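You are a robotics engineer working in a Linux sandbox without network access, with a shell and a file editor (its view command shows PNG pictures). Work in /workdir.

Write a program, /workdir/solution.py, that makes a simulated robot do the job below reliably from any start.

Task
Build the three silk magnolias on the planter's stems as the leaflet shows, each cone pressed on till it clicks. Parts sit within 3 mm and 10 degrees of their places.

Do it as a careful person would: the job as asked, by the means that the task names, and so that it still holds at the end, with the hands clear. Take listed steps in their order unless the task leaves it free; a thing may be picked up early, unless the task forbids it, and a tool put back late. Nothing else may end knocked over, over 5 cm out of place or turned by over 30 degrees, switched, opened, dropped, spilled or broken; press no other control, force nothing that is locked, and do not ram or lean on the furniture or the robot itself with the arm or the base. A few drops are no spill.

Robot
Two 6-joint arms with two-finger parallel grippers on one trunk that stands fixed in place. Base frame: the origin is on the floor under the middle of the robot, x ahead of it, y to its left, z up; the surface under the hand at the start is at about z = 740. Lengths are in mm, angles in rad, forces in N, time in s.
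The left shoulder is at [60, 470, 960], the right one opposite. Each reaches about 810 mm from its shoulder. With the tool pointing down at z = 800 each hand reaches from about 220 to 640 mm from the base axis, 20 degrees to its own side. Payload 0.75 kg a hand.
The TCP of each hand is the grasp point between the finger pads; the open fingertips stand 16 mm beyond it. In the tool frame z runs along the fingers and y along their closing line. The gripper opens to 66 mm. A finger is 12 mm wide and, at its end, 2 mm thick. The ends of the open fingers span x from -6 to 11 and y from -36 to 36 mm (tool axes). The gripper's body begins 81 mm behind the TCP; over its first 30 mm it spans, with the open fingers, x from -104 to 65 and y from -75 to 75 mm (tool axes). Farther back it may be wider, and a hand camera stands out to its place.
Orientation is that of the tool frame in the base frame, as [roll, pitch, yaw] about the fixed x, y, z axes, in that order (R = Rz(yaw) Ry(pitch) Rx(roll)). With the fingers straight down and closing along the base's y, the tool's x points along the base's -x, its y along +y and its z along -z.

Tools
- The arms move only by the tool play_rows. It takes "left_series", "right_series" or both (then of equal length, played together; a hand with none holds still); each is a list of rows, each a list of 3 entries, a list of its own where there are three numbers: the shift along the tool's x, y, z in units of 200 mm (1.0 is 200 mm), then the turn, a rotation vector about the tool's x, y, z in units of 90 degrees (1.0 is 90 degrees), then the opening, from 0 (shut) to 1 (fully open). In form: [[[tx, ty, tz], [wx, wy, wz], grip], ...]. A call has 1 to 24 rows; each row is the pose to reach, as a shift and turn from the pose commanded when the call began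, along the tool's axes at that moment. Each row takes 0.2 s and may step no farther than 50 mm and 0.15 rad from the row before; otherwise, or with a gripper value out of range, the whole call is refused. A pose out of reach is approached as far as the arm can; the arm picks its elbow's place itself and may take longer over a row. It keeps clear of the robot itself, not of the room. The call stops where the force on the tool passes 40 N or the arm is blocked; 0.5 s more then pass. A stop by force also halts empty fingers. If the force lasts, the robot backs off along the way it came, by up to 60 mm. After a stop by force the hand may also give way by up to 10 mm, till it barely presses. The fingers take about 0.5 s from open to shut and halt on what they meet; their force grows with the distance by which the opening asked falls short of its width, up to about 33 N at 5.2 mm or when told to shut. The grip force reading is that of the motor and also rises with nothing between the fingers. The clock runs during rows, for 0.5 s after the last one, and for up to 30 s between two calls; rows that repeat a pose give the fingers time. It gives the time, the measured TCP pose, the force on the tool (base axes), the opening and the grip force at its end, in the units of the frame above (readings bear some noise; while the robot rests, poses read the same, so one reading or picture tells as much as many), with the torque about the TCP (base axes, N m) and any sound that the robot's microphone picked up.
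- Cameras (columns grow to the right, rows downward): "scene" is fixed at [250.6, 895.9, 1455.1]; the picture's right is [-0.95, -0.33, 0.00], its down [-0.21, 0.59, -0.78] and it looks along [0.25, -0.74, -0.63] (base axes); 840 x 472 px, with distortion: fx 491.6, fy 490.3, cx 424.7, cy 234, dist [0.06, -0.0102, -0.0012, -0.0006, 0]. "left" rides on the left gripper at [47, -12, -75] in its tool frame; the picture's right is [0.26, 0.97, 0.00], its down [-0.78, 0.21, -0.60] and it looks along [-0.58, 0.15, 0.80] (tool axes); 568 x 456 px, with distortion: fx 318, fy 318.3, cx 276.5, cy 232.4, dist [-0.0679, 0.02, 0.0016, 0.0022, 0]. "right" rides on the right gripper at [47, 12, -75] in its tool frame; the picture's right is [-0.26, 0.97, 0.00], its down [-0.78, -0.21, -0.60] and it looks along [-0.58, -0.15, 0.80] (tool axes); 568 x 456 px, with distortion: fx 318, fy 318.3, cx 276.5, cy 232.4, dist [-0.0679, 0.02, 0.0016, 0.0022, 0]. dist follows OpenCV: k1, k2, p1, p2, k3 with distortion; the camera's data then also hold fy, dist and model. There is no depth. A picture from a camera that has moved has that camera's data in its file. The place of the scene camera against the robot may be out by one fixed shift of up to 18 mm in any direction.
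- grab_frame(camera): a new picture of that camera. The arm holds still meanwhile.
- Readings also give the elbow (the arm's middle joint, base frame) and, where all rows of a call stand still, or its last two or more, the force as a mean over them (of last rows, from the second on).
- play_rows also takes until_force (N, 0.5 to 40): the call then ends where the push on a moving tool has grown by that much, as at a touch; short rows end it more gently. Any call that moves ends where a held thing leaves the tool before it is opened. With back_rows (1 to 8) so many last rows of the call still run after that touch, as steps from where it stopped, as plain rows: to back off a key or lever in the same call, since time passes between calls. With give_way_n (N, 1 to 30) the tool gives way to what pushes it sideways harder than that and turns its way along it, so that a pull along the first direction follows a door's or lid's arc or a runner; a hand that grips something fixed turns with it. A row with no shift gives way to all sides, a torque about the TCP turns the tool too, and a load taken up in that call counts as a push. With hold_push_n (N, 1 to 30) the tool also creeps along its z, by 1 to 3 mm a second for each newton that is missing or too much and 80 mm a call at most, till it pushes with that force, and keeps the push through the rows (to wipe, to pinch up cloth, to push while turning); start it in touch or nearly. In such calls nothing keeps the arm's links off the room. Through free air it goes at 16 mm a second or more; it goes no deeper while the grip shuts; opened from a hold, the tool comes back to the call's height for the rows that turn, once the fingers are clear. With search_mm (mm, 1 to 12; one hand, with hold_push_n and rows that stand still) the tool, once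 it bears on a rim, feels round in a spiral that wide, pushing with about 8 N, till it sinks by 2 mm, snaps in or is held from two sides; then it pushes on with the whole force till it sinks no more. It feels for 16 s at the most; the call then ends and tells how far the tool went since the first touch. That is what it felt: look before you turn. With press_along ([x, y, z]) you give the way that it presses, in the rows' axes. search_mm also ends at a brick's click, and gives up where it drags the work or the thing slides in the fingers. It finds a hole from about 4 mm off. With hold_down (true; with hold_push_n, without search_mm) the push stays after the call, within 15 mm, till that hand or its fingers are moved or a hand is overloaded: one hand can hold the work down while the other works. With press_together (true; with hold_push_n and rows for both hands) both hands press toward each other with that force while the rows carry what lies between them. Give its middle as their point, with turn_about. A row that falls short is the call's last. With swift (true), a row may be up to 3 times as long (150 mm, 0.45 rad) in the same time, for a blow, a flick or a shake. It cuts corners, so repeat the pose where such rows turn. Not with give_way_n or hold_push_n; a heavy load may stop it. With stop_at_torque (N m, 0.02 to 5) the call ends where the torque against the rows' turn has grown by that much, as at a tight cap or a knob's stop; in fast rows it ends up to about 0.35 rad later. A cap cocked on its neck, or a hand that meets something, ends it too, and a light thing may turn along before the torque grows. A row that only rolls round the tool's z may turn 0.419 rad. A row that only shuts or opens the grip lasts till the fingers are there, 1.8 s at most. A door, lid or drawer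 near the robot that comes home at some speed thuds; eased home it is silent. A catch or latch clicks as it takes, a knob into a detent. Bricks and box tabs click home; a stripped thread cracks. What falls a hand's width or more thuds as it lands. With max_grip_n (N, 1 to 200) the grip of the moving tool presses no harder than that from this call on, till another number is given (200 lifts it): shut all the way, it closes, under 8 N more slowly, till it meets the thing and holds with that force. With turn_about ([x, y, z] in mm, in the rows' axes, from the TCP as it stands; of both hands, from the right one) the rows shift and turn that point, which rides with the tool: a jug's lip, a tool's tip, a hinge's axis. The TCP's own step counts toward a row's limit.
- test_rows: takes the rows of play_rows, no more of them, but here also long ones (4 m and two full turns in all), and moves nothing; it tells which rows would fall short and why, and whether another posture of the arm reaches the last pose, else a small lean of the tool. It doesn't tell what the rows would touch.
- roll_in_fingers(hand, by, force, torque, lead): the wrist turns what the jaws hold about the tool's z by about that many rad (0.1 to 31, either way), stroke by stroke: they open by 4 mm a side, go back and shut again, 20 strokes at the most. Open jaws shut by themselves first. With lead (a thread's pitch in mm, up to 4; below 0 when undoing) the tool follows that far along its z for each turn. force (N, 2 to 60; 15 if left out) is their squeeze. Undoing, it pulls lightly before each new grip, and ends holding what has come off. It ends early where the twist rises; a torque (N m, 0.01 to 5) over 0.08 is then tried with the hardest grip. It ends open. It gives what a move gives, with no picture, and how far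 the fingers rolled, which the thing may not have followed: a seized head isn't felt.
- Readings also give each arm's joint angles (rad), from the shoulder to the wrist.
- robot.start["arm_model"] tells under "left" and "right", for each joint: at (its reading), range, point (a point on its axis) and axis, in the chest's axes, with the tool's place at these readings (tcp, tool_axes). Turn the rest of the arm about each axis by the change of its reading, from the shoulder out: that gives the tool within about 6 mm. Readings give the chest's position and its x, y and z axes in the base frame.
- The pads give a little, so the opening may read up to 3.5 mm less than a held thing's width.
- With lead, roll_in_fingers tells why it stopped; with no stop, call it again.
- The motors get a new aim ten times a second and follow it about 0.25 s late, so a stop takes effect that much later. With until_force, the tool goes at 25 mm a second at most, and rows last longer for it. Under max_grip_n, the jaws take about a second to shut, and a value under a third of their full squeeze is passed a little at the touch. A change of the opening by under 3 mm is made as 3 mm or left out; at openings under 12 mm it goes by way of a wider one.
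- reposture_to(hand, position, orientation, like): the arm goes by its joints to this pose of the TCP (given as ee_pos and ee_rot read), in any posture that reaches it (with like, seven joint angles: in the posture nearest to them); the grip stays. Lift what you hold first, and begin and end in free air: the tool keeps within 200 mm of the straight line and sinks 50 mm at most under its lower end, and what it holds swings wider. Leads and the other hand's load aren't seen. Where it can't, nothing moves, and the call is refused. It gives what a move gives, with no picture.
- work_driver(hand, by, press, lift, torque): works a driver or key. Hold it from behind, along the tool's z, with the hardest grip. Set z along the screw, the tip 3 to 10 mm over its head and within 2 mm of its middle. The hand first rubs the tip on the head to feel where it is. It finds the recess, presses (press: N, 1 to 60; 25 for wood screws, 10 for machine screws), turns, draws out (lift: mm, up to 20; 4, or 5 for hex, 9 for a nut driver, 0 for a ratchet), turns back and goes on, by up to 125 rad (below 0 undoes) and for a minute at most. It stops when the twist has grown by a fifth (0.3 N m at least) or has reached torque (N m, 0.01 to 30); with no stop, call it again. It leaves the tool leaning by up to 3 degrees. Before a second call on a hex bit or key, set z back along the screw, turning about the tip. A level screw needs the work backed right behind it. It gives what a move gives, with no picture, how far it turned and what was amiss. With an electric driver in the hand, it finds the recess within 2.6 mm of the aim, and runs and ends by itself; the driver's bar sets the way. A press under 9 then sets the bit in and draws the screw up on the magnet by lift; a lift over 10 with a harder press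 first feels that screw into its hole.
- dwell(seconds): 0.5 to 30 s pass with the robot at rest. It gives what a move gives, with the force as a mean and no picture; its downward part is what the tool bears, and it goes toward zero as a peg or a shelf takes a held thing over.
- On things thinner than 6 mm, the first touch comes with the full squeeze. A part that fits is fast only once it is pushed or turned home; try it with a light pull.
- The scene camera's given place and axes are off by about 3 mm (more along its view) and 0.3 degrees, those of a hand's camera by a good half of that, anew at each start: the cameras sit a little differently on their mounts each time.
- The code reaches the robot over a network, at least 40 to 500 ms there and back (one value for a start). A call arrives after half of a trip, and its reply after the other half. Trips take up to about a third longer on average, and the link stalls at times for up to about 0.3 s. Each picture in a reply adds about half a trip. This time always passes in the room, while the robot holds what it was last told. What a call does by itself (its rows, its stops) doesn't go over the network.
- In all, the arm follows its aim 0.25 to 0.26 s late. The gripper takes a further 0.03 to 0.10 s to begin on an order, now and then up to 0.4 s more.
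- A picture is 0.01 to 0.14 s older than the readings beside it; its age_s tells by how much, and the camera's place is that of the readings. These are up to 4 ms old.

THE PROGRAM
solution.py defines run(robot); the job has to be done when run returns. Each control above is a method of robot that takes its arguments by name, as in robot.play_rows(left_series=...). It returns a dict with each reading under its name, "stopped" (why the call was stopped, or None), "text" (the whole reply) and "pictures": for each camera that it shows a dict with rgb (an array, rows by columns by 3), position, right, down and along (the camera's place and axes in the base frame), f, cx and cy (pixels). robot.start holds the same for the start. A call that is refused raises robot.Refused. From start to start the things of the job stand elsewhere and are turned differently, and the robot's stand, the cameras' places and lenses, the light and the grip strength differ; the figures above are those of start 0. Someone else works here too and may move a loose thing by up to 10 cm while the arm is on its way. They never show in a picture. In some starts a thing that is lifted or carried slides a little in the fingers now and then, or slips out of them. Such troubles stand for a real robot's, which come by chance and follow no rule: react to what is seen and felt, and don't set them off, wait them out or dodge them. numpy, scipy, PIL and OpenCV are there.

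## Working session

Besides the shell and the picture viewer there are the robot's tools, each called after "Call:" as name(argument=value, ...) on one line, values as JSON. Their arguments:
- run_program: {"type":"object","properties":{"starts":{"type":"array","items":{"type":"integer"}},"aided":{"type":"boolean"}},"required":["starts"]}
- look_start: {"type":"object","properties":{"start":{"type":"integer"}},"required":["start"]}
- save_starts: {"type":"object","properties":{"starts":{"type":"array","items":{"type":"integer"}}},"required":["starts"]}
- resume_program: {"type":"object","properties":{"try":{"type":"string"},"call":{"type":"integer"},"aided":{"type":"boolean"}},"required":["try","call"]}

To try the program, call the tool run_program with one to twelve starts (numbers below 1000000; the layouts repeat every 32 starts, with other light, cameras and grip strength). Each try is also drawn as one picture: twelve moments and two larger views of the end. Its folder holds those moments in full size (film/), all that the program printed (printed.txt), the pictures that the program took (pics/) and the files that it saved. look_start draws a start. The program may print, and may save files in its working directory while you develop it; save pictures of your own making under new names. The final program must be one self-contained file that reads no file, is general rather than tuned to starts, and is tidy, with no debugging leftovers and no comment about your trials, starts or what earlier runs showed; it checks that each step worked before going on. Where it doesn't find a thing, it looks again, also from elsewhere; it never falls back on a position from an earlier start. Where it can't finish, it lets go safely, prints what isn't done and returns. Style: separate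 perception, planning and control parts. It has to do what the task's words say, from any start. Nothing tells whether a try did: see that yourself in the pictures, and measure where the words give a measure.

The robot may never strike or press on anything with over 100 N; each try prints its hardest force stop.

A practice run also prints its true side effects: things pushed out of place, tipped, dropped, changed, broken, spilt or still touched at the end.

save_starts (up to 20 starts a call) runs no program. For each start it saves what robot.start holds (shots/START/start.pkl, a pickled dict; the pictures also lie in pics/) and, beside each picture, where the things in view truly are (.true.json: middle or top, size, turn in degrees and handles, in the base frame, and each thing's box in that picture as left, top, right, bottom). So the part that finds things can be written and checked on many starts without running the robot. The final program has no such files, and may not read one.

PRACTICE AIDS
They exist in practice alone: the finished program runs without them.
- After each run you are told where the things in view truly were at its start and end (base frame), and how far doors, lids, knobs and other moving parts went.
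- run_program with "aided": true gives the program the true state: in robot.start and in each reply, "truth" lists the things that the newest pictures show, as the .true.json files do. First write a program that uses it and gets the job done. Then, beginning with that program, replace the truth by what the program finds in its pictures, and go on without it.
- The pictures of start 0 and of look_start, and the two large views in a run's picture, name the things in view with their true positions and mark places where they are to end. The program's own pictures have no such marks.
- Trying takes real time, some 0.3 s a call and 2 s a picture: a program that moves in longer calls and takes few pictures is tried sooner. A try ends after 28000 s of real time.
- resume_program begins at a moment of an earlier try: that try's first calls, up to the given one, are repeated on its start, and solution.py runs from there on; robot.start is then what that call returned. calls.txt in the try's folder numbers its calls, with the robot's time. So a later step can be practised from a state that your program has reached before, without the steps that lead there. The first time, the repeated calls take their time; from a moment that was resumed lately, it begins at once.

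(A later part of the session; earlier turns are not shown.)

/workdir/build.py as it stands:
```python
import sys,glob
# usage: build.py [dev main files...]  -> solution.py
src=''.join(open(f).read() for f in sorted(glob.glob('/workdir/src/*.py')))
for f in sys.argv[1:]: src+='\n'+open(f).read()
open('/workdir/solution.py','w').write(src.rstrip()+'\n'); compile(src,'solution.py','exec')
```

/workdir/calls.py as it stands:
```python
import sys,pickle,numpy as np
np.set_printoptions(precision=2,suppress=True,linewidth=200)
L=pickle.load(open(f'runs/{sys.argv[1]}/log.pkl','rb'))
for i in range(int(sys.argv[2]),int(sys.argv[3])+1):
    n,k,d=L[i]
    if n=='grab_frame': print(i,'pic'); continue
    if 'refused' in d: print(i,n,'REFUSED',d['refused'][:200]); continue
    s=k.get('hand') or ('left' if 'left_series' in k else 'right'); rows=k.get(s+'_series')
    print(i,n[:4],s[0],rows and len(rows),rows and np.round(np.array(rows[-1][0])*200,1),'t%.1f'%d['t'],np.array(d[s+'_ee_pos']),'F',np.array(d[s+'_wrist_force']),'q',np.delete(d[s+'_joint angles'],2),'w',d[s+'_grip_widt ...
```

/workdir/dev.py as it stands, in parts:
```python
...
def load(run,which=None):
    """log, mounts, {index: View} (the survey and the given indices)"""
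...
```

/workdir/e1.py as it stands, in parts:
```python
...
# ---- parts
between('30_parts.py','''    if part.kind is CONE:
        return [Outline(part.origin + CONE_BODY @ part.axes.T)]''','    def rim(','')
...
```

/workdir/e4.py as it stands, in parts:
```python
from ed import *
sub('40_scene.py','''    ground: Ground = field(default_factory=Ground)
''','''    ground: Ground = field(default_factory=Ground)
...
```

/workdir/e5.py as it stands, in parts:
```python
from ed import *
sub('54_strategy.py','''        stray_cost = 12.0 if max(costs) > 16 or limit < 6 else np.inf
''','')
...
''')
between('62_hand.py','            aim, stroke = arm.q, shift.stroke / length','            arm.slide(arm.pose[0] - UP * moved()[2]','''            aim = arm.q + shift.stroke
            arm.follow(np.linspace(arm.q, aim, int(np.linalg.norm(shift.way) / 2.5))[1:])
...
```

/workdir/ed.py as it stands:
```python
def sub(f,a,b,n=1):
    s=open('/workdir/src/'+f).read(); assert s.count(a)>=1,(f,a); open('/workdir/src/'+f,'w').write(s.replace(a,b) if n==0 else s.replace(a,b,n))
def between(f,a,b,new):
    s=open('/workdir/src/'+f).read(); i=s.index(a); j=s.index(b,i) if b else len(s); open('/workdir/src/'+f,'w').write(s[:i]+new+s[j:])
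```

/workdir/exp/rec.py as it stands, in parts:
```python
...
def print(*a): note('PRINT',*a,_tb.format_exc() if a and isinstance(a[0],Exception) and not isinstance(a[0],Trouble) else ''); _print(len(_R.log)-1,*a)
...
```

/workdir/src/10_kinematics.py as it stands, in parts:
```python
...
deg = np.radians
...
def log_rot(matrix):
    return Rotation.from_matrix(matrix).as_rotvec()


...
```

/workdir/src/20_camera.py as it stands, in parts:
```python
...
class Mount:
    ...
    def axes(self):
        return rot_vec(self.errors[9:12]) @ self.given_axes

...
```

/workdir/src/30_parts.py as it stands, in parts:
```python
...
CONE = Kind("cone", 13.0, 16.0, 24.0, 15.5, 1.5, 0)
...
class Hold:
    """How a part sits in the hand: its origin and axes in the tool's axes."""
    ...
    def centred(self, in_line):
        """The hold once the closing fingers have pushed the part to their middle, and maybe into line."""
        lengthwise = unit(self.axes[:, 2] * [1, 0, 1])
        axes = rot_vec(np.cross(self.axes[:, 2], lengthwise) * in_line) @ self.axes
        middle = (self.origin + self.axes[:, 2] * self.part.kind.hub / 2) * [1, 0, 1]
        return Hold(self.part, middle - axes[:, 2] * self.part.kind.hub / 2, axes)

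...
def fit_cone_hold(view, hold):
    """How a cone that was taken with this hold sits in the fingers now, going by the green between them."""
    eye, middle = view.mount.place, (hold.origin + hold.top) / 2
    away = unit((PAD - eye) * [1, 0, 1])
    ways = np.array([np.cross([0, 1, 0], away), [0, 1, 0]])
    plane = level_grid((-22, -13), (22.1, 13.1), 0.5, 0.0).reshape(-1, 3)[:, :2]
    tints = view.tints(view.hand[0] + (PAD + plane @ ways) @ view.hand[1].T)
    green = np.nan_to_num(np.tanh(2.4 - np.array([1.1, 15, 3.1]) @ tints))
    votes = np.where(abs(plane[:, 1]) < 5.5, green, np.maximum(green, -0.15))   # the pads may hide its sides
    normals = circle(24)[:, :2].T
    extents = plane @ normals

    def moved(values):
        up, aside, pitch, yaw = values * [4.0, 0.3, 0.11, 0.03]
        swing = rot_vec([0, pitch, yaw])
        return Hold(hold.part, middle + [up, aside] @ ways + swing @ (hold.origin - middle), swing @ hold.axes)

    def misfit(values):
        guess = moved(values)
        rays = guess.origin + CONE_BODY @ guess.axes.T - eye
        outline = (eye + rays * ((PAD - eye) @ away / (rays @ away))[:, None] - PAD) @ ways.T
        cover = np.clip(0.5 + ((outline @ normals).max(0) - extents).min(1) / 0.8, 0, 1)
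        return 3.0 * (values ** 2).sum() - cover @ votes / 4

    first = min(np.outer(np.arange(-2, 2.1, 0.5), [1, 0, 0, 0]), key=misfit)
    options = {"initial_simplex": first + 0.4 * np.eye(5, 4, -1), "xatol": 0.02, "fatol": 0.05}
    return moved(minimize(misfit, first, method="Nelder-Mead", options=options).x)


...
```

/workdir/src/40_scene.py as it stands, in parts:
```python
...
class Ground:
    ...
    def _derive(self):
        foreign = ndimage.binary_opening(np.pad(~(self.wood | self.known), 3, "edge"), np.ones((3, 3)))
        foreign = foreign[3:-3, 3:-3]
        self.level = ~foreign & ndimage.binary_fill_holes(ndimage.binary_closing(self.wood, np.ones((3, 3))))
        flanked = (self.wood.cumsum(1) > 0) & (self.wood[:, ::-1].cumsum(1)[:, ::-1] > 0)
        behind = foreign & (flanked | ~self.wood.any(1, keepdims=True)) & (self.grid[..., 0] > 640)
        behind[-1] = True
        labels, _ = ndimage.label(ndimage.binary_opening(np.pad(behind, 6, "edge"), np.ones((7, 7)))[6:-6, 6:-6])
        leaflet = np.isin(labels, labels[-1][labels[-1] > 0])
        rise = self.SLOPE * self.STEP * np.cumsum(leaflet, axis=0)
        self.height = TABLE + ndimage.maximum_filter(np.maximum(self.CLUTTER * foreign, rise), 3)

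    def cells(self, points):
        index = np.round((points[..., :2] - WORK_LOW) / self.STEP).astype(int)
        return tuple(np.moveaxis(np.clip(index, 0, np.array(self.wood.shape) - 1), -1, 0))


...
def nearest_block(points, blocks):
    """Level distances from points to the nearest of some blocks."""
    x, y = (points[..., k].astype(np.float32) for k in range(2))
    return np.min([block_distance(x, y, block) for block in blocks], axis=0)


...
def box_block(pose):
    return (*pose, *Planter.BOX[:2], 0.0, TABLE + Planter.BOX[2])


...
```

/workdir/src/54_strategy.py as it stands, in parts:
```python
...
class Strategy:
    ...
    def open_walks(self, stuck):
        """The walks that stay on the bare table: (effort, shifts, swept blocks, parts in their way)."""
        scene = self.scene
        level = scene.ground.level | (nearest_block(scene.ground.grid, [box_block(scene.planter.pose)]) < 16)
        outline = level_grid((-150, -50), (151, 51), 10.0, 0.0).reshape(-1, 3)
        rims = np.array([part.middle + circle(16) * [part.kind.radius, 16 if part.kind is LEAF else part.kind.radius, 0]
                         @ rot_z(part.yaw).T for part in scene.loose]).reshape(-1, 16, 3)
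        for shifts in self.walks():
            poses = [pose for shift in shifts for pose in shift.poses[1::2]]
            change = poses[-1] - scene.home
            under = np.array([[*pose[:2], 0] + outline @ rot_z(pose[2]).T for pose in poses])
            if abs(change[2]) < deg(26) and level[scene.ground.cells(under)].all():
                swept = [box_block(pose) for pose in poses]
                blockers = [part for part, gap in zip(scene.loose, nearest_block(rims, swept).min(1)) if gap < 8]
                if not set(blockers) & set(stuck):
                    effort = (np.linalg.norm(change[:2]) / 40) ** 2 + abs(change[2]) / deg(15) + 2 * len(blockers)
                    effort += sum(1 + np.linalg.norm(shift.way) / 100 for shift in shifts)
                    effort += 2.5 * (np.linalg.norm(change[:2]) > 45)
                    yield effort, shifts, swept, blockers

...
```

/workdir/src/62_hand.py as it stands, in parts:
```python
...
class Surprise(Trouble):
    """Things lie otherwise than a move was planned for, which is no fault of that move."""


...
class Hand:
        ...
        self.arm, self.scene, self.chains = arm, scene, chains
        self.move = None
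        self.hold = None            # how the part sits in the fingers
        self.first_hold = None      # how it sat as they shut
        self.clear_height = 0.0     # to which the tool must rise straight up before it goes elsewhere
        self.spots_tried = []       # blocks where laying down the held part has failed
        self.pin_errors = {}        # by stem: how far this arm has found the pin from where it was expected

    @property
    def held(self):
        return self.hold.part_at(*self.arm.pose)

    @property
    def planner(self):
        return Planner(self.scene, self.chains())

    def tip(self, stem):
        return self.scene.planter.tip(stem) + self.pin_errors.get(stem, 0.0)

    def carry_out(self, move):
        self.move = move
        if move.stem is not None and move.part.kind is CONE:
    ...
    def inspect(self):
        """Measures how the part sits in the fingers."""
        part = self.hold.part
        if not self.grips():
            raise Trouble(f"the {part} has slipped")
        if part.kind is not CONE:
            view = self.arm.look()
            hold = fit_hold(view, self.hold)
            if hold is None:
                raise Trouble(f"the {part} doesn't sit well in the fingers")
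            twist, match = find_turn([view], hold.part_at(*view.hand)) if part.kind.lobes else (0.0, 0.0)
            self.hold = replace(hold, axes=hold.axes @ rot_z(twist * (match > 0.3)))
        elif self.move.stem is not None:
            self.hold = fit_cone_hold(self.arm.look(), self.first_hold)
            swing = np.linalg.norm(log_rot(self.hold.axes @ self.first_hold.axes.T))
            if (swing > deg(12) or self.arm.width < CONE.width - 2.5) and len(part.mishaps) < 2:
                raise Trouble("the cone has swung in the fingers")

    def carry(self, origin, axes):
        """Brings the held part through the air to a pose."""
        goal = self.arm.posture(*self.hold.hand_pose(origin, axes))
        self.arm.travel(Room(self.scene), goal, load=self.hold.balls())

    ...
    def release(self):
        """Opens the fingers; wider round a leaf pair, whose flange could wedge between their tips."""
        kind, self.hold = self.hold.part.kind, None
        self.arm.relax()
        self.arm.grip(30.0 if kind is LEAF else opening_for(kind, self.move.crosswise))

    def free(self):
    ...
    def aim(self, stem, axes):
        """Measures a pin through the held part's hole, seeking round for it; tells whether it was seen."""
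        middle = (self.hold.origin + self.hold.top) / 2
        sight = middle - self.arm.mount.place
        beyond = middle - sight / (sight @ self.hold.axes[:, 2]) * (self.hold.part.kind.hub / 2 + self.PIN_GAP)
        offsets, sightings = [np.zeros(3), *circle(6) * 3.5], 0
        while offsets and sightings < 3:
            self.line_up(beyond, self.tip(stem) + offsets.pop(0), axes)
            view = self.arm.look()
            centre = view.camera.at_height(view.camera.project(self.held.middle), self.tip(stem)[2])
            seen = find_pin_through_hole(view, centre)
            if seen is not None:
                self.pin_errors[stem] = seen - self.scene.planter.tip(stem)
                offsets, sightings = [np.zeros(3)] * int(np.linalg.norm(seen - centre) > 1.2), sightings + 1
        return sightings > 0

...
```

```bash
cd /workdir && export OMP_NUM_THREADS=1 OPENBLAS_NUM_THREADS=1 && python3 - <<'EOF'
from ed import *
sub('40_scene.py','''        self.level = ~foreign & ndimage.binary_fill_holes(ndimage.binary_closing(self.wood, np.ones((3, 3))))
''','''        enclosed = ndimage.binary_fill_holes(ndimage.binary_closing(self.wood, np.ones((3, 3))))
        self.level = ~foreign & (enclosed | self.known)
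''')
sub('54_strategy.py','''        level = scene.ground.level | (nearest_block(scene.ground.grid, [box_block(scene.planter.pose)]) < 16)
''','')
sub('54_strategy.py','level[scene.ground.cells(under)].all()','scene.ground.level[scene.ground.cells(under)].all()')
between('62_hand.py','''            swing = np.linalg.norm(log_rot(self.hold.axes''','''    def carry(''','''            swing = np.linalg.norm(log_rot(self.hold.axes @ self.first_hold.axes.T))
            slide = np.linalg.norm(self.hold.middle - self.first_hold.middle)
            if (swing > deg(12) or slide > 2.4 or self.arm.width < CONE.width - 2.5) and part.relays < 5:
                raise Surprise("the cone has shifted in the fingers")

''')
sub('30_parts.py','''    @property
    def top(self):''','''    @property
    def middle(self):
        return (self.origin + self.top) / 2

    @property
    def top(self):''')
sub('30_parts.py','''        middle = (self.origin + self.axes[:, 2] * self.part.kind.hub / 2) * [1, 0, 1]
        return Hold(self.part, middle - axes[:, 2] * self.part.kind.hub / 2, axes)''','''        return Hold(self.part, self.middle * [1, 0, 1] - axes[:, 2] * self.part.kind.hub / 2, axes)''')
sub('30_parts.py','eye, middle = view.mount.place, (hold.origin + hold.top) / 2','eye, middle = view.mount.place, hold.middle')
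sub('62_hand.py','''        middle = (self.hold.origin + self.hold.top) / 2
        sight = middle - self.arm.mount.place
        beyond = middle - sight / (sight @ self.hold.axes[:, 2]) * (self.hold.part.kind.hub / 2 + self.PIN_GAP)
''','''        hold = self.hold
        sight = hold.middle - self.arm.mount.place
        beyond = hold.middle - sight / (sight @ hold.axes[:, 2]) * (hold.part.kind.hub / 2 + self.PIN_GAP)
''')
sub('62_hand.py','"""Things lie otherwise than a move was planned for, which is no fault of that move."""','"""Things are otherwise than a move was planned for, which is no fault of that move."""')
EOF
(TOT=14.5 timeout 560 python3 t_walk.py 023_start64 42 > w1.txt & TOT=14 timeout 560 python3 t_walk.py 023_start64 71 100 > w2.txt; wait); cat w1.txt w2.txt | sed 's/array//g; s/np.float64//g' | cut -c1-150
```

```text
42 [609.6 127.6  97. ] parts [] stems [ 3.9 15.8  inf  inf  1.5  0.9  0.7  0.7  1.   1.5  1.5  1.4]
   effort 3.0 max 4.2 grips [9.] total 15.6 [(-1, ([-57.6,  -7.1]))] [-30.7  -6.7 -12.5] 0
   effort 3.2 max 5.1 grips [8.3] total 16.6 [(-1, ([-53.4,  22.7]))] [-28.4  23.2 -11.6] 0
   effort 3.9 max 2.3 grips [8.8] total 13.6 [(-1, ([-75.4,  -9.3]))] [-40.5  -9.9 -16.2] 0
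   effort 4.5 max 2.6 grips [0.8 7. ] total 14.0 [(1, ([ 16.9, -22.4])), (-1, ([-54.9,  -3.6]))] [-19.4 -27.6 -15. ] 0
   effort 4.7 max 3.5 grips [0.8 5.4] total 14.3 [(1, ([33.5, 25.3])), (-1, ([-55. ,   0.5]))] [-12.2  22.  -19.3] 0
   effort 5.1 max 3.1 grips [0.5 4.4] total 13.1 [(1, ([16.4, 38.7])), (-1, ([-54.9,  -2.7]))] [-22.   33.8 -16. ] 0
   effort 5.2 max 2.7 grips [0.7 6.2] total 14.1 [(1, ([22.4, 16.9])), (-1, ([-80. ,  -2.7]))] [-32.1   9.1 -22.1] 0
   effort 5.3 max 2.6 grips [0.9 4.8] total 13.3 [(1, ([46.3, 34.9])), (-1, ([-54.9,   3. ]))] [ -5.2  33.1 -21.9] 0
   effort 5.4 max 2.5 grips [8.9] total 15.4 [(-1, ([-46.3, -34.9]))] [-24.5 -34.2 -10.1] 1
   effort 5.5 max 1.9 grips [0.8 5.4] total 12.7 [(1, ([33.5, 25.3])), (-1, ([-80. ,   0.7]))] [-26.4  19.3 -24.5] 0
   effort 6.7 max 2.8 grips [8.4] total 16.7 [(-1, ([-70. ,  29.7]))] [-36.7  29.3 -15.4] 0
   effort 10.2 max 4.3 grips [0.5] total 17.1 [(1, ([-11.7,  95.3]))] [-11.7  95.3   0. ] 0
71 [628.3 154.4  89.3] parts [] stems [ 3.5  8.   inf 15.2  1.5  0.9  0.7  0.7  1.   1.8  1.8  1.7]
   effort 3.0 max 5.2 grips [5.3] total 14.5 [(-1, ([-42. ,   0.5]))] [ -3.8  25.5 -16.8] 0
   effort 3.4 max 3.1 grips [5.3] total 11.7 [(-1, ([-58. ,   0.7]))] [-12.6  24.2 -20.2] 0
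   effort 3.5 max 2.7 grips [5.2] total 11.2 [(-1, ([-66.3, -37.2]))] [-19.9 -13.9 -20.6] 0
   effort 4.0 max 2.0 grips [5.3] total 10.7 [(-1, ([-76. ,   0.9]))] [-22.8  22.3 -23.9] 0
   effort 4.5 max 1.6 grips [5.2] total 10.6 [(-1, ([-83.7, -47. ]))] [-31.2 -25.4 -23.6] 0
   effort 4.8 max 2.9 grips [5.2 0.9] total 13.5 [(-1, ([-66.3, -37.2])), (1, ([-29.2,   7.1]))] [-35.2  -9.4 -14.1] 0
   effort 5.0 max 3.2 grips [0.9 4.4] total 13.5 [(1, ([-24.1,  14.3])), (-1, ([-54.8,  -4.2]))] [-23.7  36.5 -14.4] 0
   effort 5.5 max 2.2 grips [0.9 4.6] total 12.7 [(1, ([24.4, 13.7])), (-1, ([-54.7,   5.5]))] [  2.4  41.5 -24.6] 0
   effort 6.3 max 3.6 grips [5.4] total 15.5 [(-1, ([-36.1,  21.4]))] [  0.3  46.7 -16. ] 0
   effort 7.2 max 2.3 grips [5.4] total 14.4 [(-1, ([-49.9,  29.6]))] [ -6.3  53.5 -19.3] 0
   effort 8.2 max 1.6 grips [5.4] total 14.3 [(-1, ([-65.4,  38.8]))] [-13.8  60.7 -23.1] 0
   effort 8.7 max 2.7 grips [5.5] total 16.6 [(-1, ([-28.4,  50.6]))] [  5.6  76.2 -14.8] 0
   effort 10.6 max 1.5 grips [5.5] total 16.8 [(-1, ([-37.2,  66.3]))] [  2.2  91.  -17.4] 0
100 [643.2 172.7  83.5] parts [] stems [1.9 6.1 inf 9.  1.5 0.9 0.7 0.7 0.9 2.  2.  2. ]
   effort 3.3 max 4.9 grips [4.5] total 13.7 [(-1, ([-38.5, -16.8]))] [ 11.   25.4 -21. ] 0
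   effort 3.3 max 3.5 grips [4.4] total 11.7 [(-1, ([-53.2, -23.1]))] [  1.8  17.5 -23.6] 0
   effort 4.2 max 2.3 grips [6.5] total 12.3 [(-1, ([-57.1, -77.2]))] [ -5.3 -35.6 -22.1] 0
   effort 4.6 max 3.2 grips [0.9 5.7] total 14.0 [(1, ([-16.7, -22.5])), (-1, ([-54.9,   3.1]))] [ -5.9  21.  -22.1] 0
   effort 4.8 max 2.9 grips [0.9 4.9] total 13.2 [(1, ([-25.7, -11.2])), (-1, ([-55.,   1.]))] [-10.   31.  -19.9] 0
   effort 4.9 max 3.1 grips [4.4 1. ] total 13.3 [(-1, ([-69.7, -30.3])), (1, ([-28.3,  10. ]))] [-23.7  14.5 -19.9] 0
   effort 5.6 max 2.1 grips [0.9 5.2] total 12.9 [(1, ([-38.5, -16.8])), (-1, ([-80. ,  -2.5]))] [-30.6  20.8 -22.2] 0
   effort 5.6 max 2.5 grips [4.4 0.9] total 13.0 [(-1, ([-88. , -38.3])), (1, ([-27.7,  11.4]))] [-35.8   5.  -22.9] 0
   effort 5.6 max 1.6 grips [0.9 4.8] total 12.0 [(1, ([-25.7, -11.2])), (-1, ([-80. ,   1.5]))] [-24.2  28.5 -25.1] 0
   effort 6.6 max 4.0 grips [4.5] total 15.8 [(-1, ([-27.8,   3.2]))] [ 18.7  46.  -19.6] 0
   effort 6.8 max 2.6 grips [4.5] total 13.9 [(-1, ([-41.7,   4.7]))] [ 11.   46.1 -22.6] 0
   effort 7.1 max 1.7 grips [4.5] total 12.8 [(-1, ([-57.6,   6.6]))] [  2.2  45.7 -25.9] 0
   effort 7.6 max 3.5 grips [4.6] total 16.0 [(-1, ([-22.5,  16.7]))] [ 22.6  59.8 -18.9] 0
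```

```bash
cd /workdir && export OMP_NUM_THREADS=1 OPENBLAS_NUM_THREADS=1 && python3 calls.py 023_start64 132 146 | cut -c1-175; python3 - <<'EOF'
import pickle
L=pickle.load(open('/workdir/runs/023_start64/log.pkl','rb'))
for i in range(135,144):
    t=L[i][2].get('text','')
    if 'out of reach' in t: print(i,[l for l in t.split('\n') if 'reach' in l])
EOF
python3 lint.py; python3 build.py exp/rec.py
```

```text
132 play l 4 [31.9 -2.8 -8.9] t290.0 [608.8  44.8 899.2] F [  8.5 -10.3 -13.8] q [ 0.75  0.81  1.29 -1.87  0.34 -1.13] w 5.6   
133 play l 3 [ 4.2 -0.  -0.8] t291.3 [609.3  45.4 900. ] F [  0.9  -2.8 -13.2] q [ 0.75  0.81  1.29 -1.88  0.34 -1.13] w 5.6   
134 play l 3 [ 4.2 -0.  -0.8] t292.6 [609.8  45.8 900.7] F [  4.2  -3.5 -12.8] q [ 0.75  0.81  1.29 -1.88  0.34 -1.12] w 5.6   
135 play l 3 [ 4.2 -0.1 -0.8] t293.9 [610.3  45.9 901.5] F [  0.7  -0.7 -14.4] q [ 0.75  0.8   1.28 -1.87  0.34 -1.14] w 5.6   
136 play l 3 [ 4.2 -0.  -0.8] t295.1 [611.5  46.7 903.3] F [  1.7  -1.8 -14.9] q [ 0.75  0.8   1.28 -1.87  0.34 -1.13] w 5.6   
137 play l 23 [-32.7 -13.2 -52. ] t300.5 [545.8  57.7 902.6] F [ 11.5 -17.  -14.4] q [ 0.82  0.64  1.59 -2.13  0.44 -0.82] w 5.6   
138 play l 16 [  0.2 -15.    3.8] t304.4 [547.8  60.  905.2] F [  3.7 -14.5 -13.1] q [ 0.81  0.64  1.6  -2.19  0.42 -0.78] w 5.6   
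139 play l 20 [-18.5 -12.1   8.1] t309.1 [558.6  74.4 904.6] F [-0.4 -8.8 -5.4] q [ 0.77  0.63  1.61 -2.24  0.41 -0.73] w 5.6   
140 play l 5 [0.1 0.6 2.7] t310.8 [561.1  75.9 906.5] F [-6.5 -0.7 -0.1] q [ 0.77  0.63  1.61 -2.26  0.43 -0.7 ] w 5.6   
141 play l 3 [-23.1   0.1   2.1] t312.1 [556.3  71.2 896.1] F [-1.2 -6.6  2.6] q [ 0.78  0.65  1.62 -2.28  0.42 -0.7 ] w 5.6   
142 play l 1 [11.7  0.7 -2.2] t312.9 [556.4  71.1 896.2] F [-3.4 -4.7 -3. ] q [ 0.78  0.65  1.61 -2.28  0.42 -0.71] w 5.6   
143 play l 1 [0. 0. 0.] t314.4 [556.4  70.7 895.9] F [ 0.3 -0.4 -0.3] q [ 0.78  0.65  1.61 -2.27  0.42 -0.72] w 19.5   OOR
144 play l 5 [ 55.7   1.2 -18.7] t316.1 [581.2 100.5 942.9] F [ 1.9 -2.5 -5.3] q [ 0.69  0.56  1.61 -2.29  0.31 -0.74] w 19.5   
145 repo l None None t317.2 [580.4 100.3 941.4] F [ 8.  -6.5 -4.3] q [ 0.69  0.56  1.61 -2.3   0.31 -0.73] w 19.5   
146 play l 24 [  29.4 -220.5  -35.1] t322.7 [653.7 309.1 991.5] F [-2.9  1.4  0.9] q [0.26 0.65 0.88 0.01 1.17 1.12] w 66.0   
143 ["left hand out of reach, approached as far as the arm can: row 1 (row 1: the arm can't take that pose from this posture; short by 0.0 mm and 0.07 rad)"]
never loaded: ['__init__', '__str__', '_']
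undefined: set()
blank runs: [] single before banner []
```

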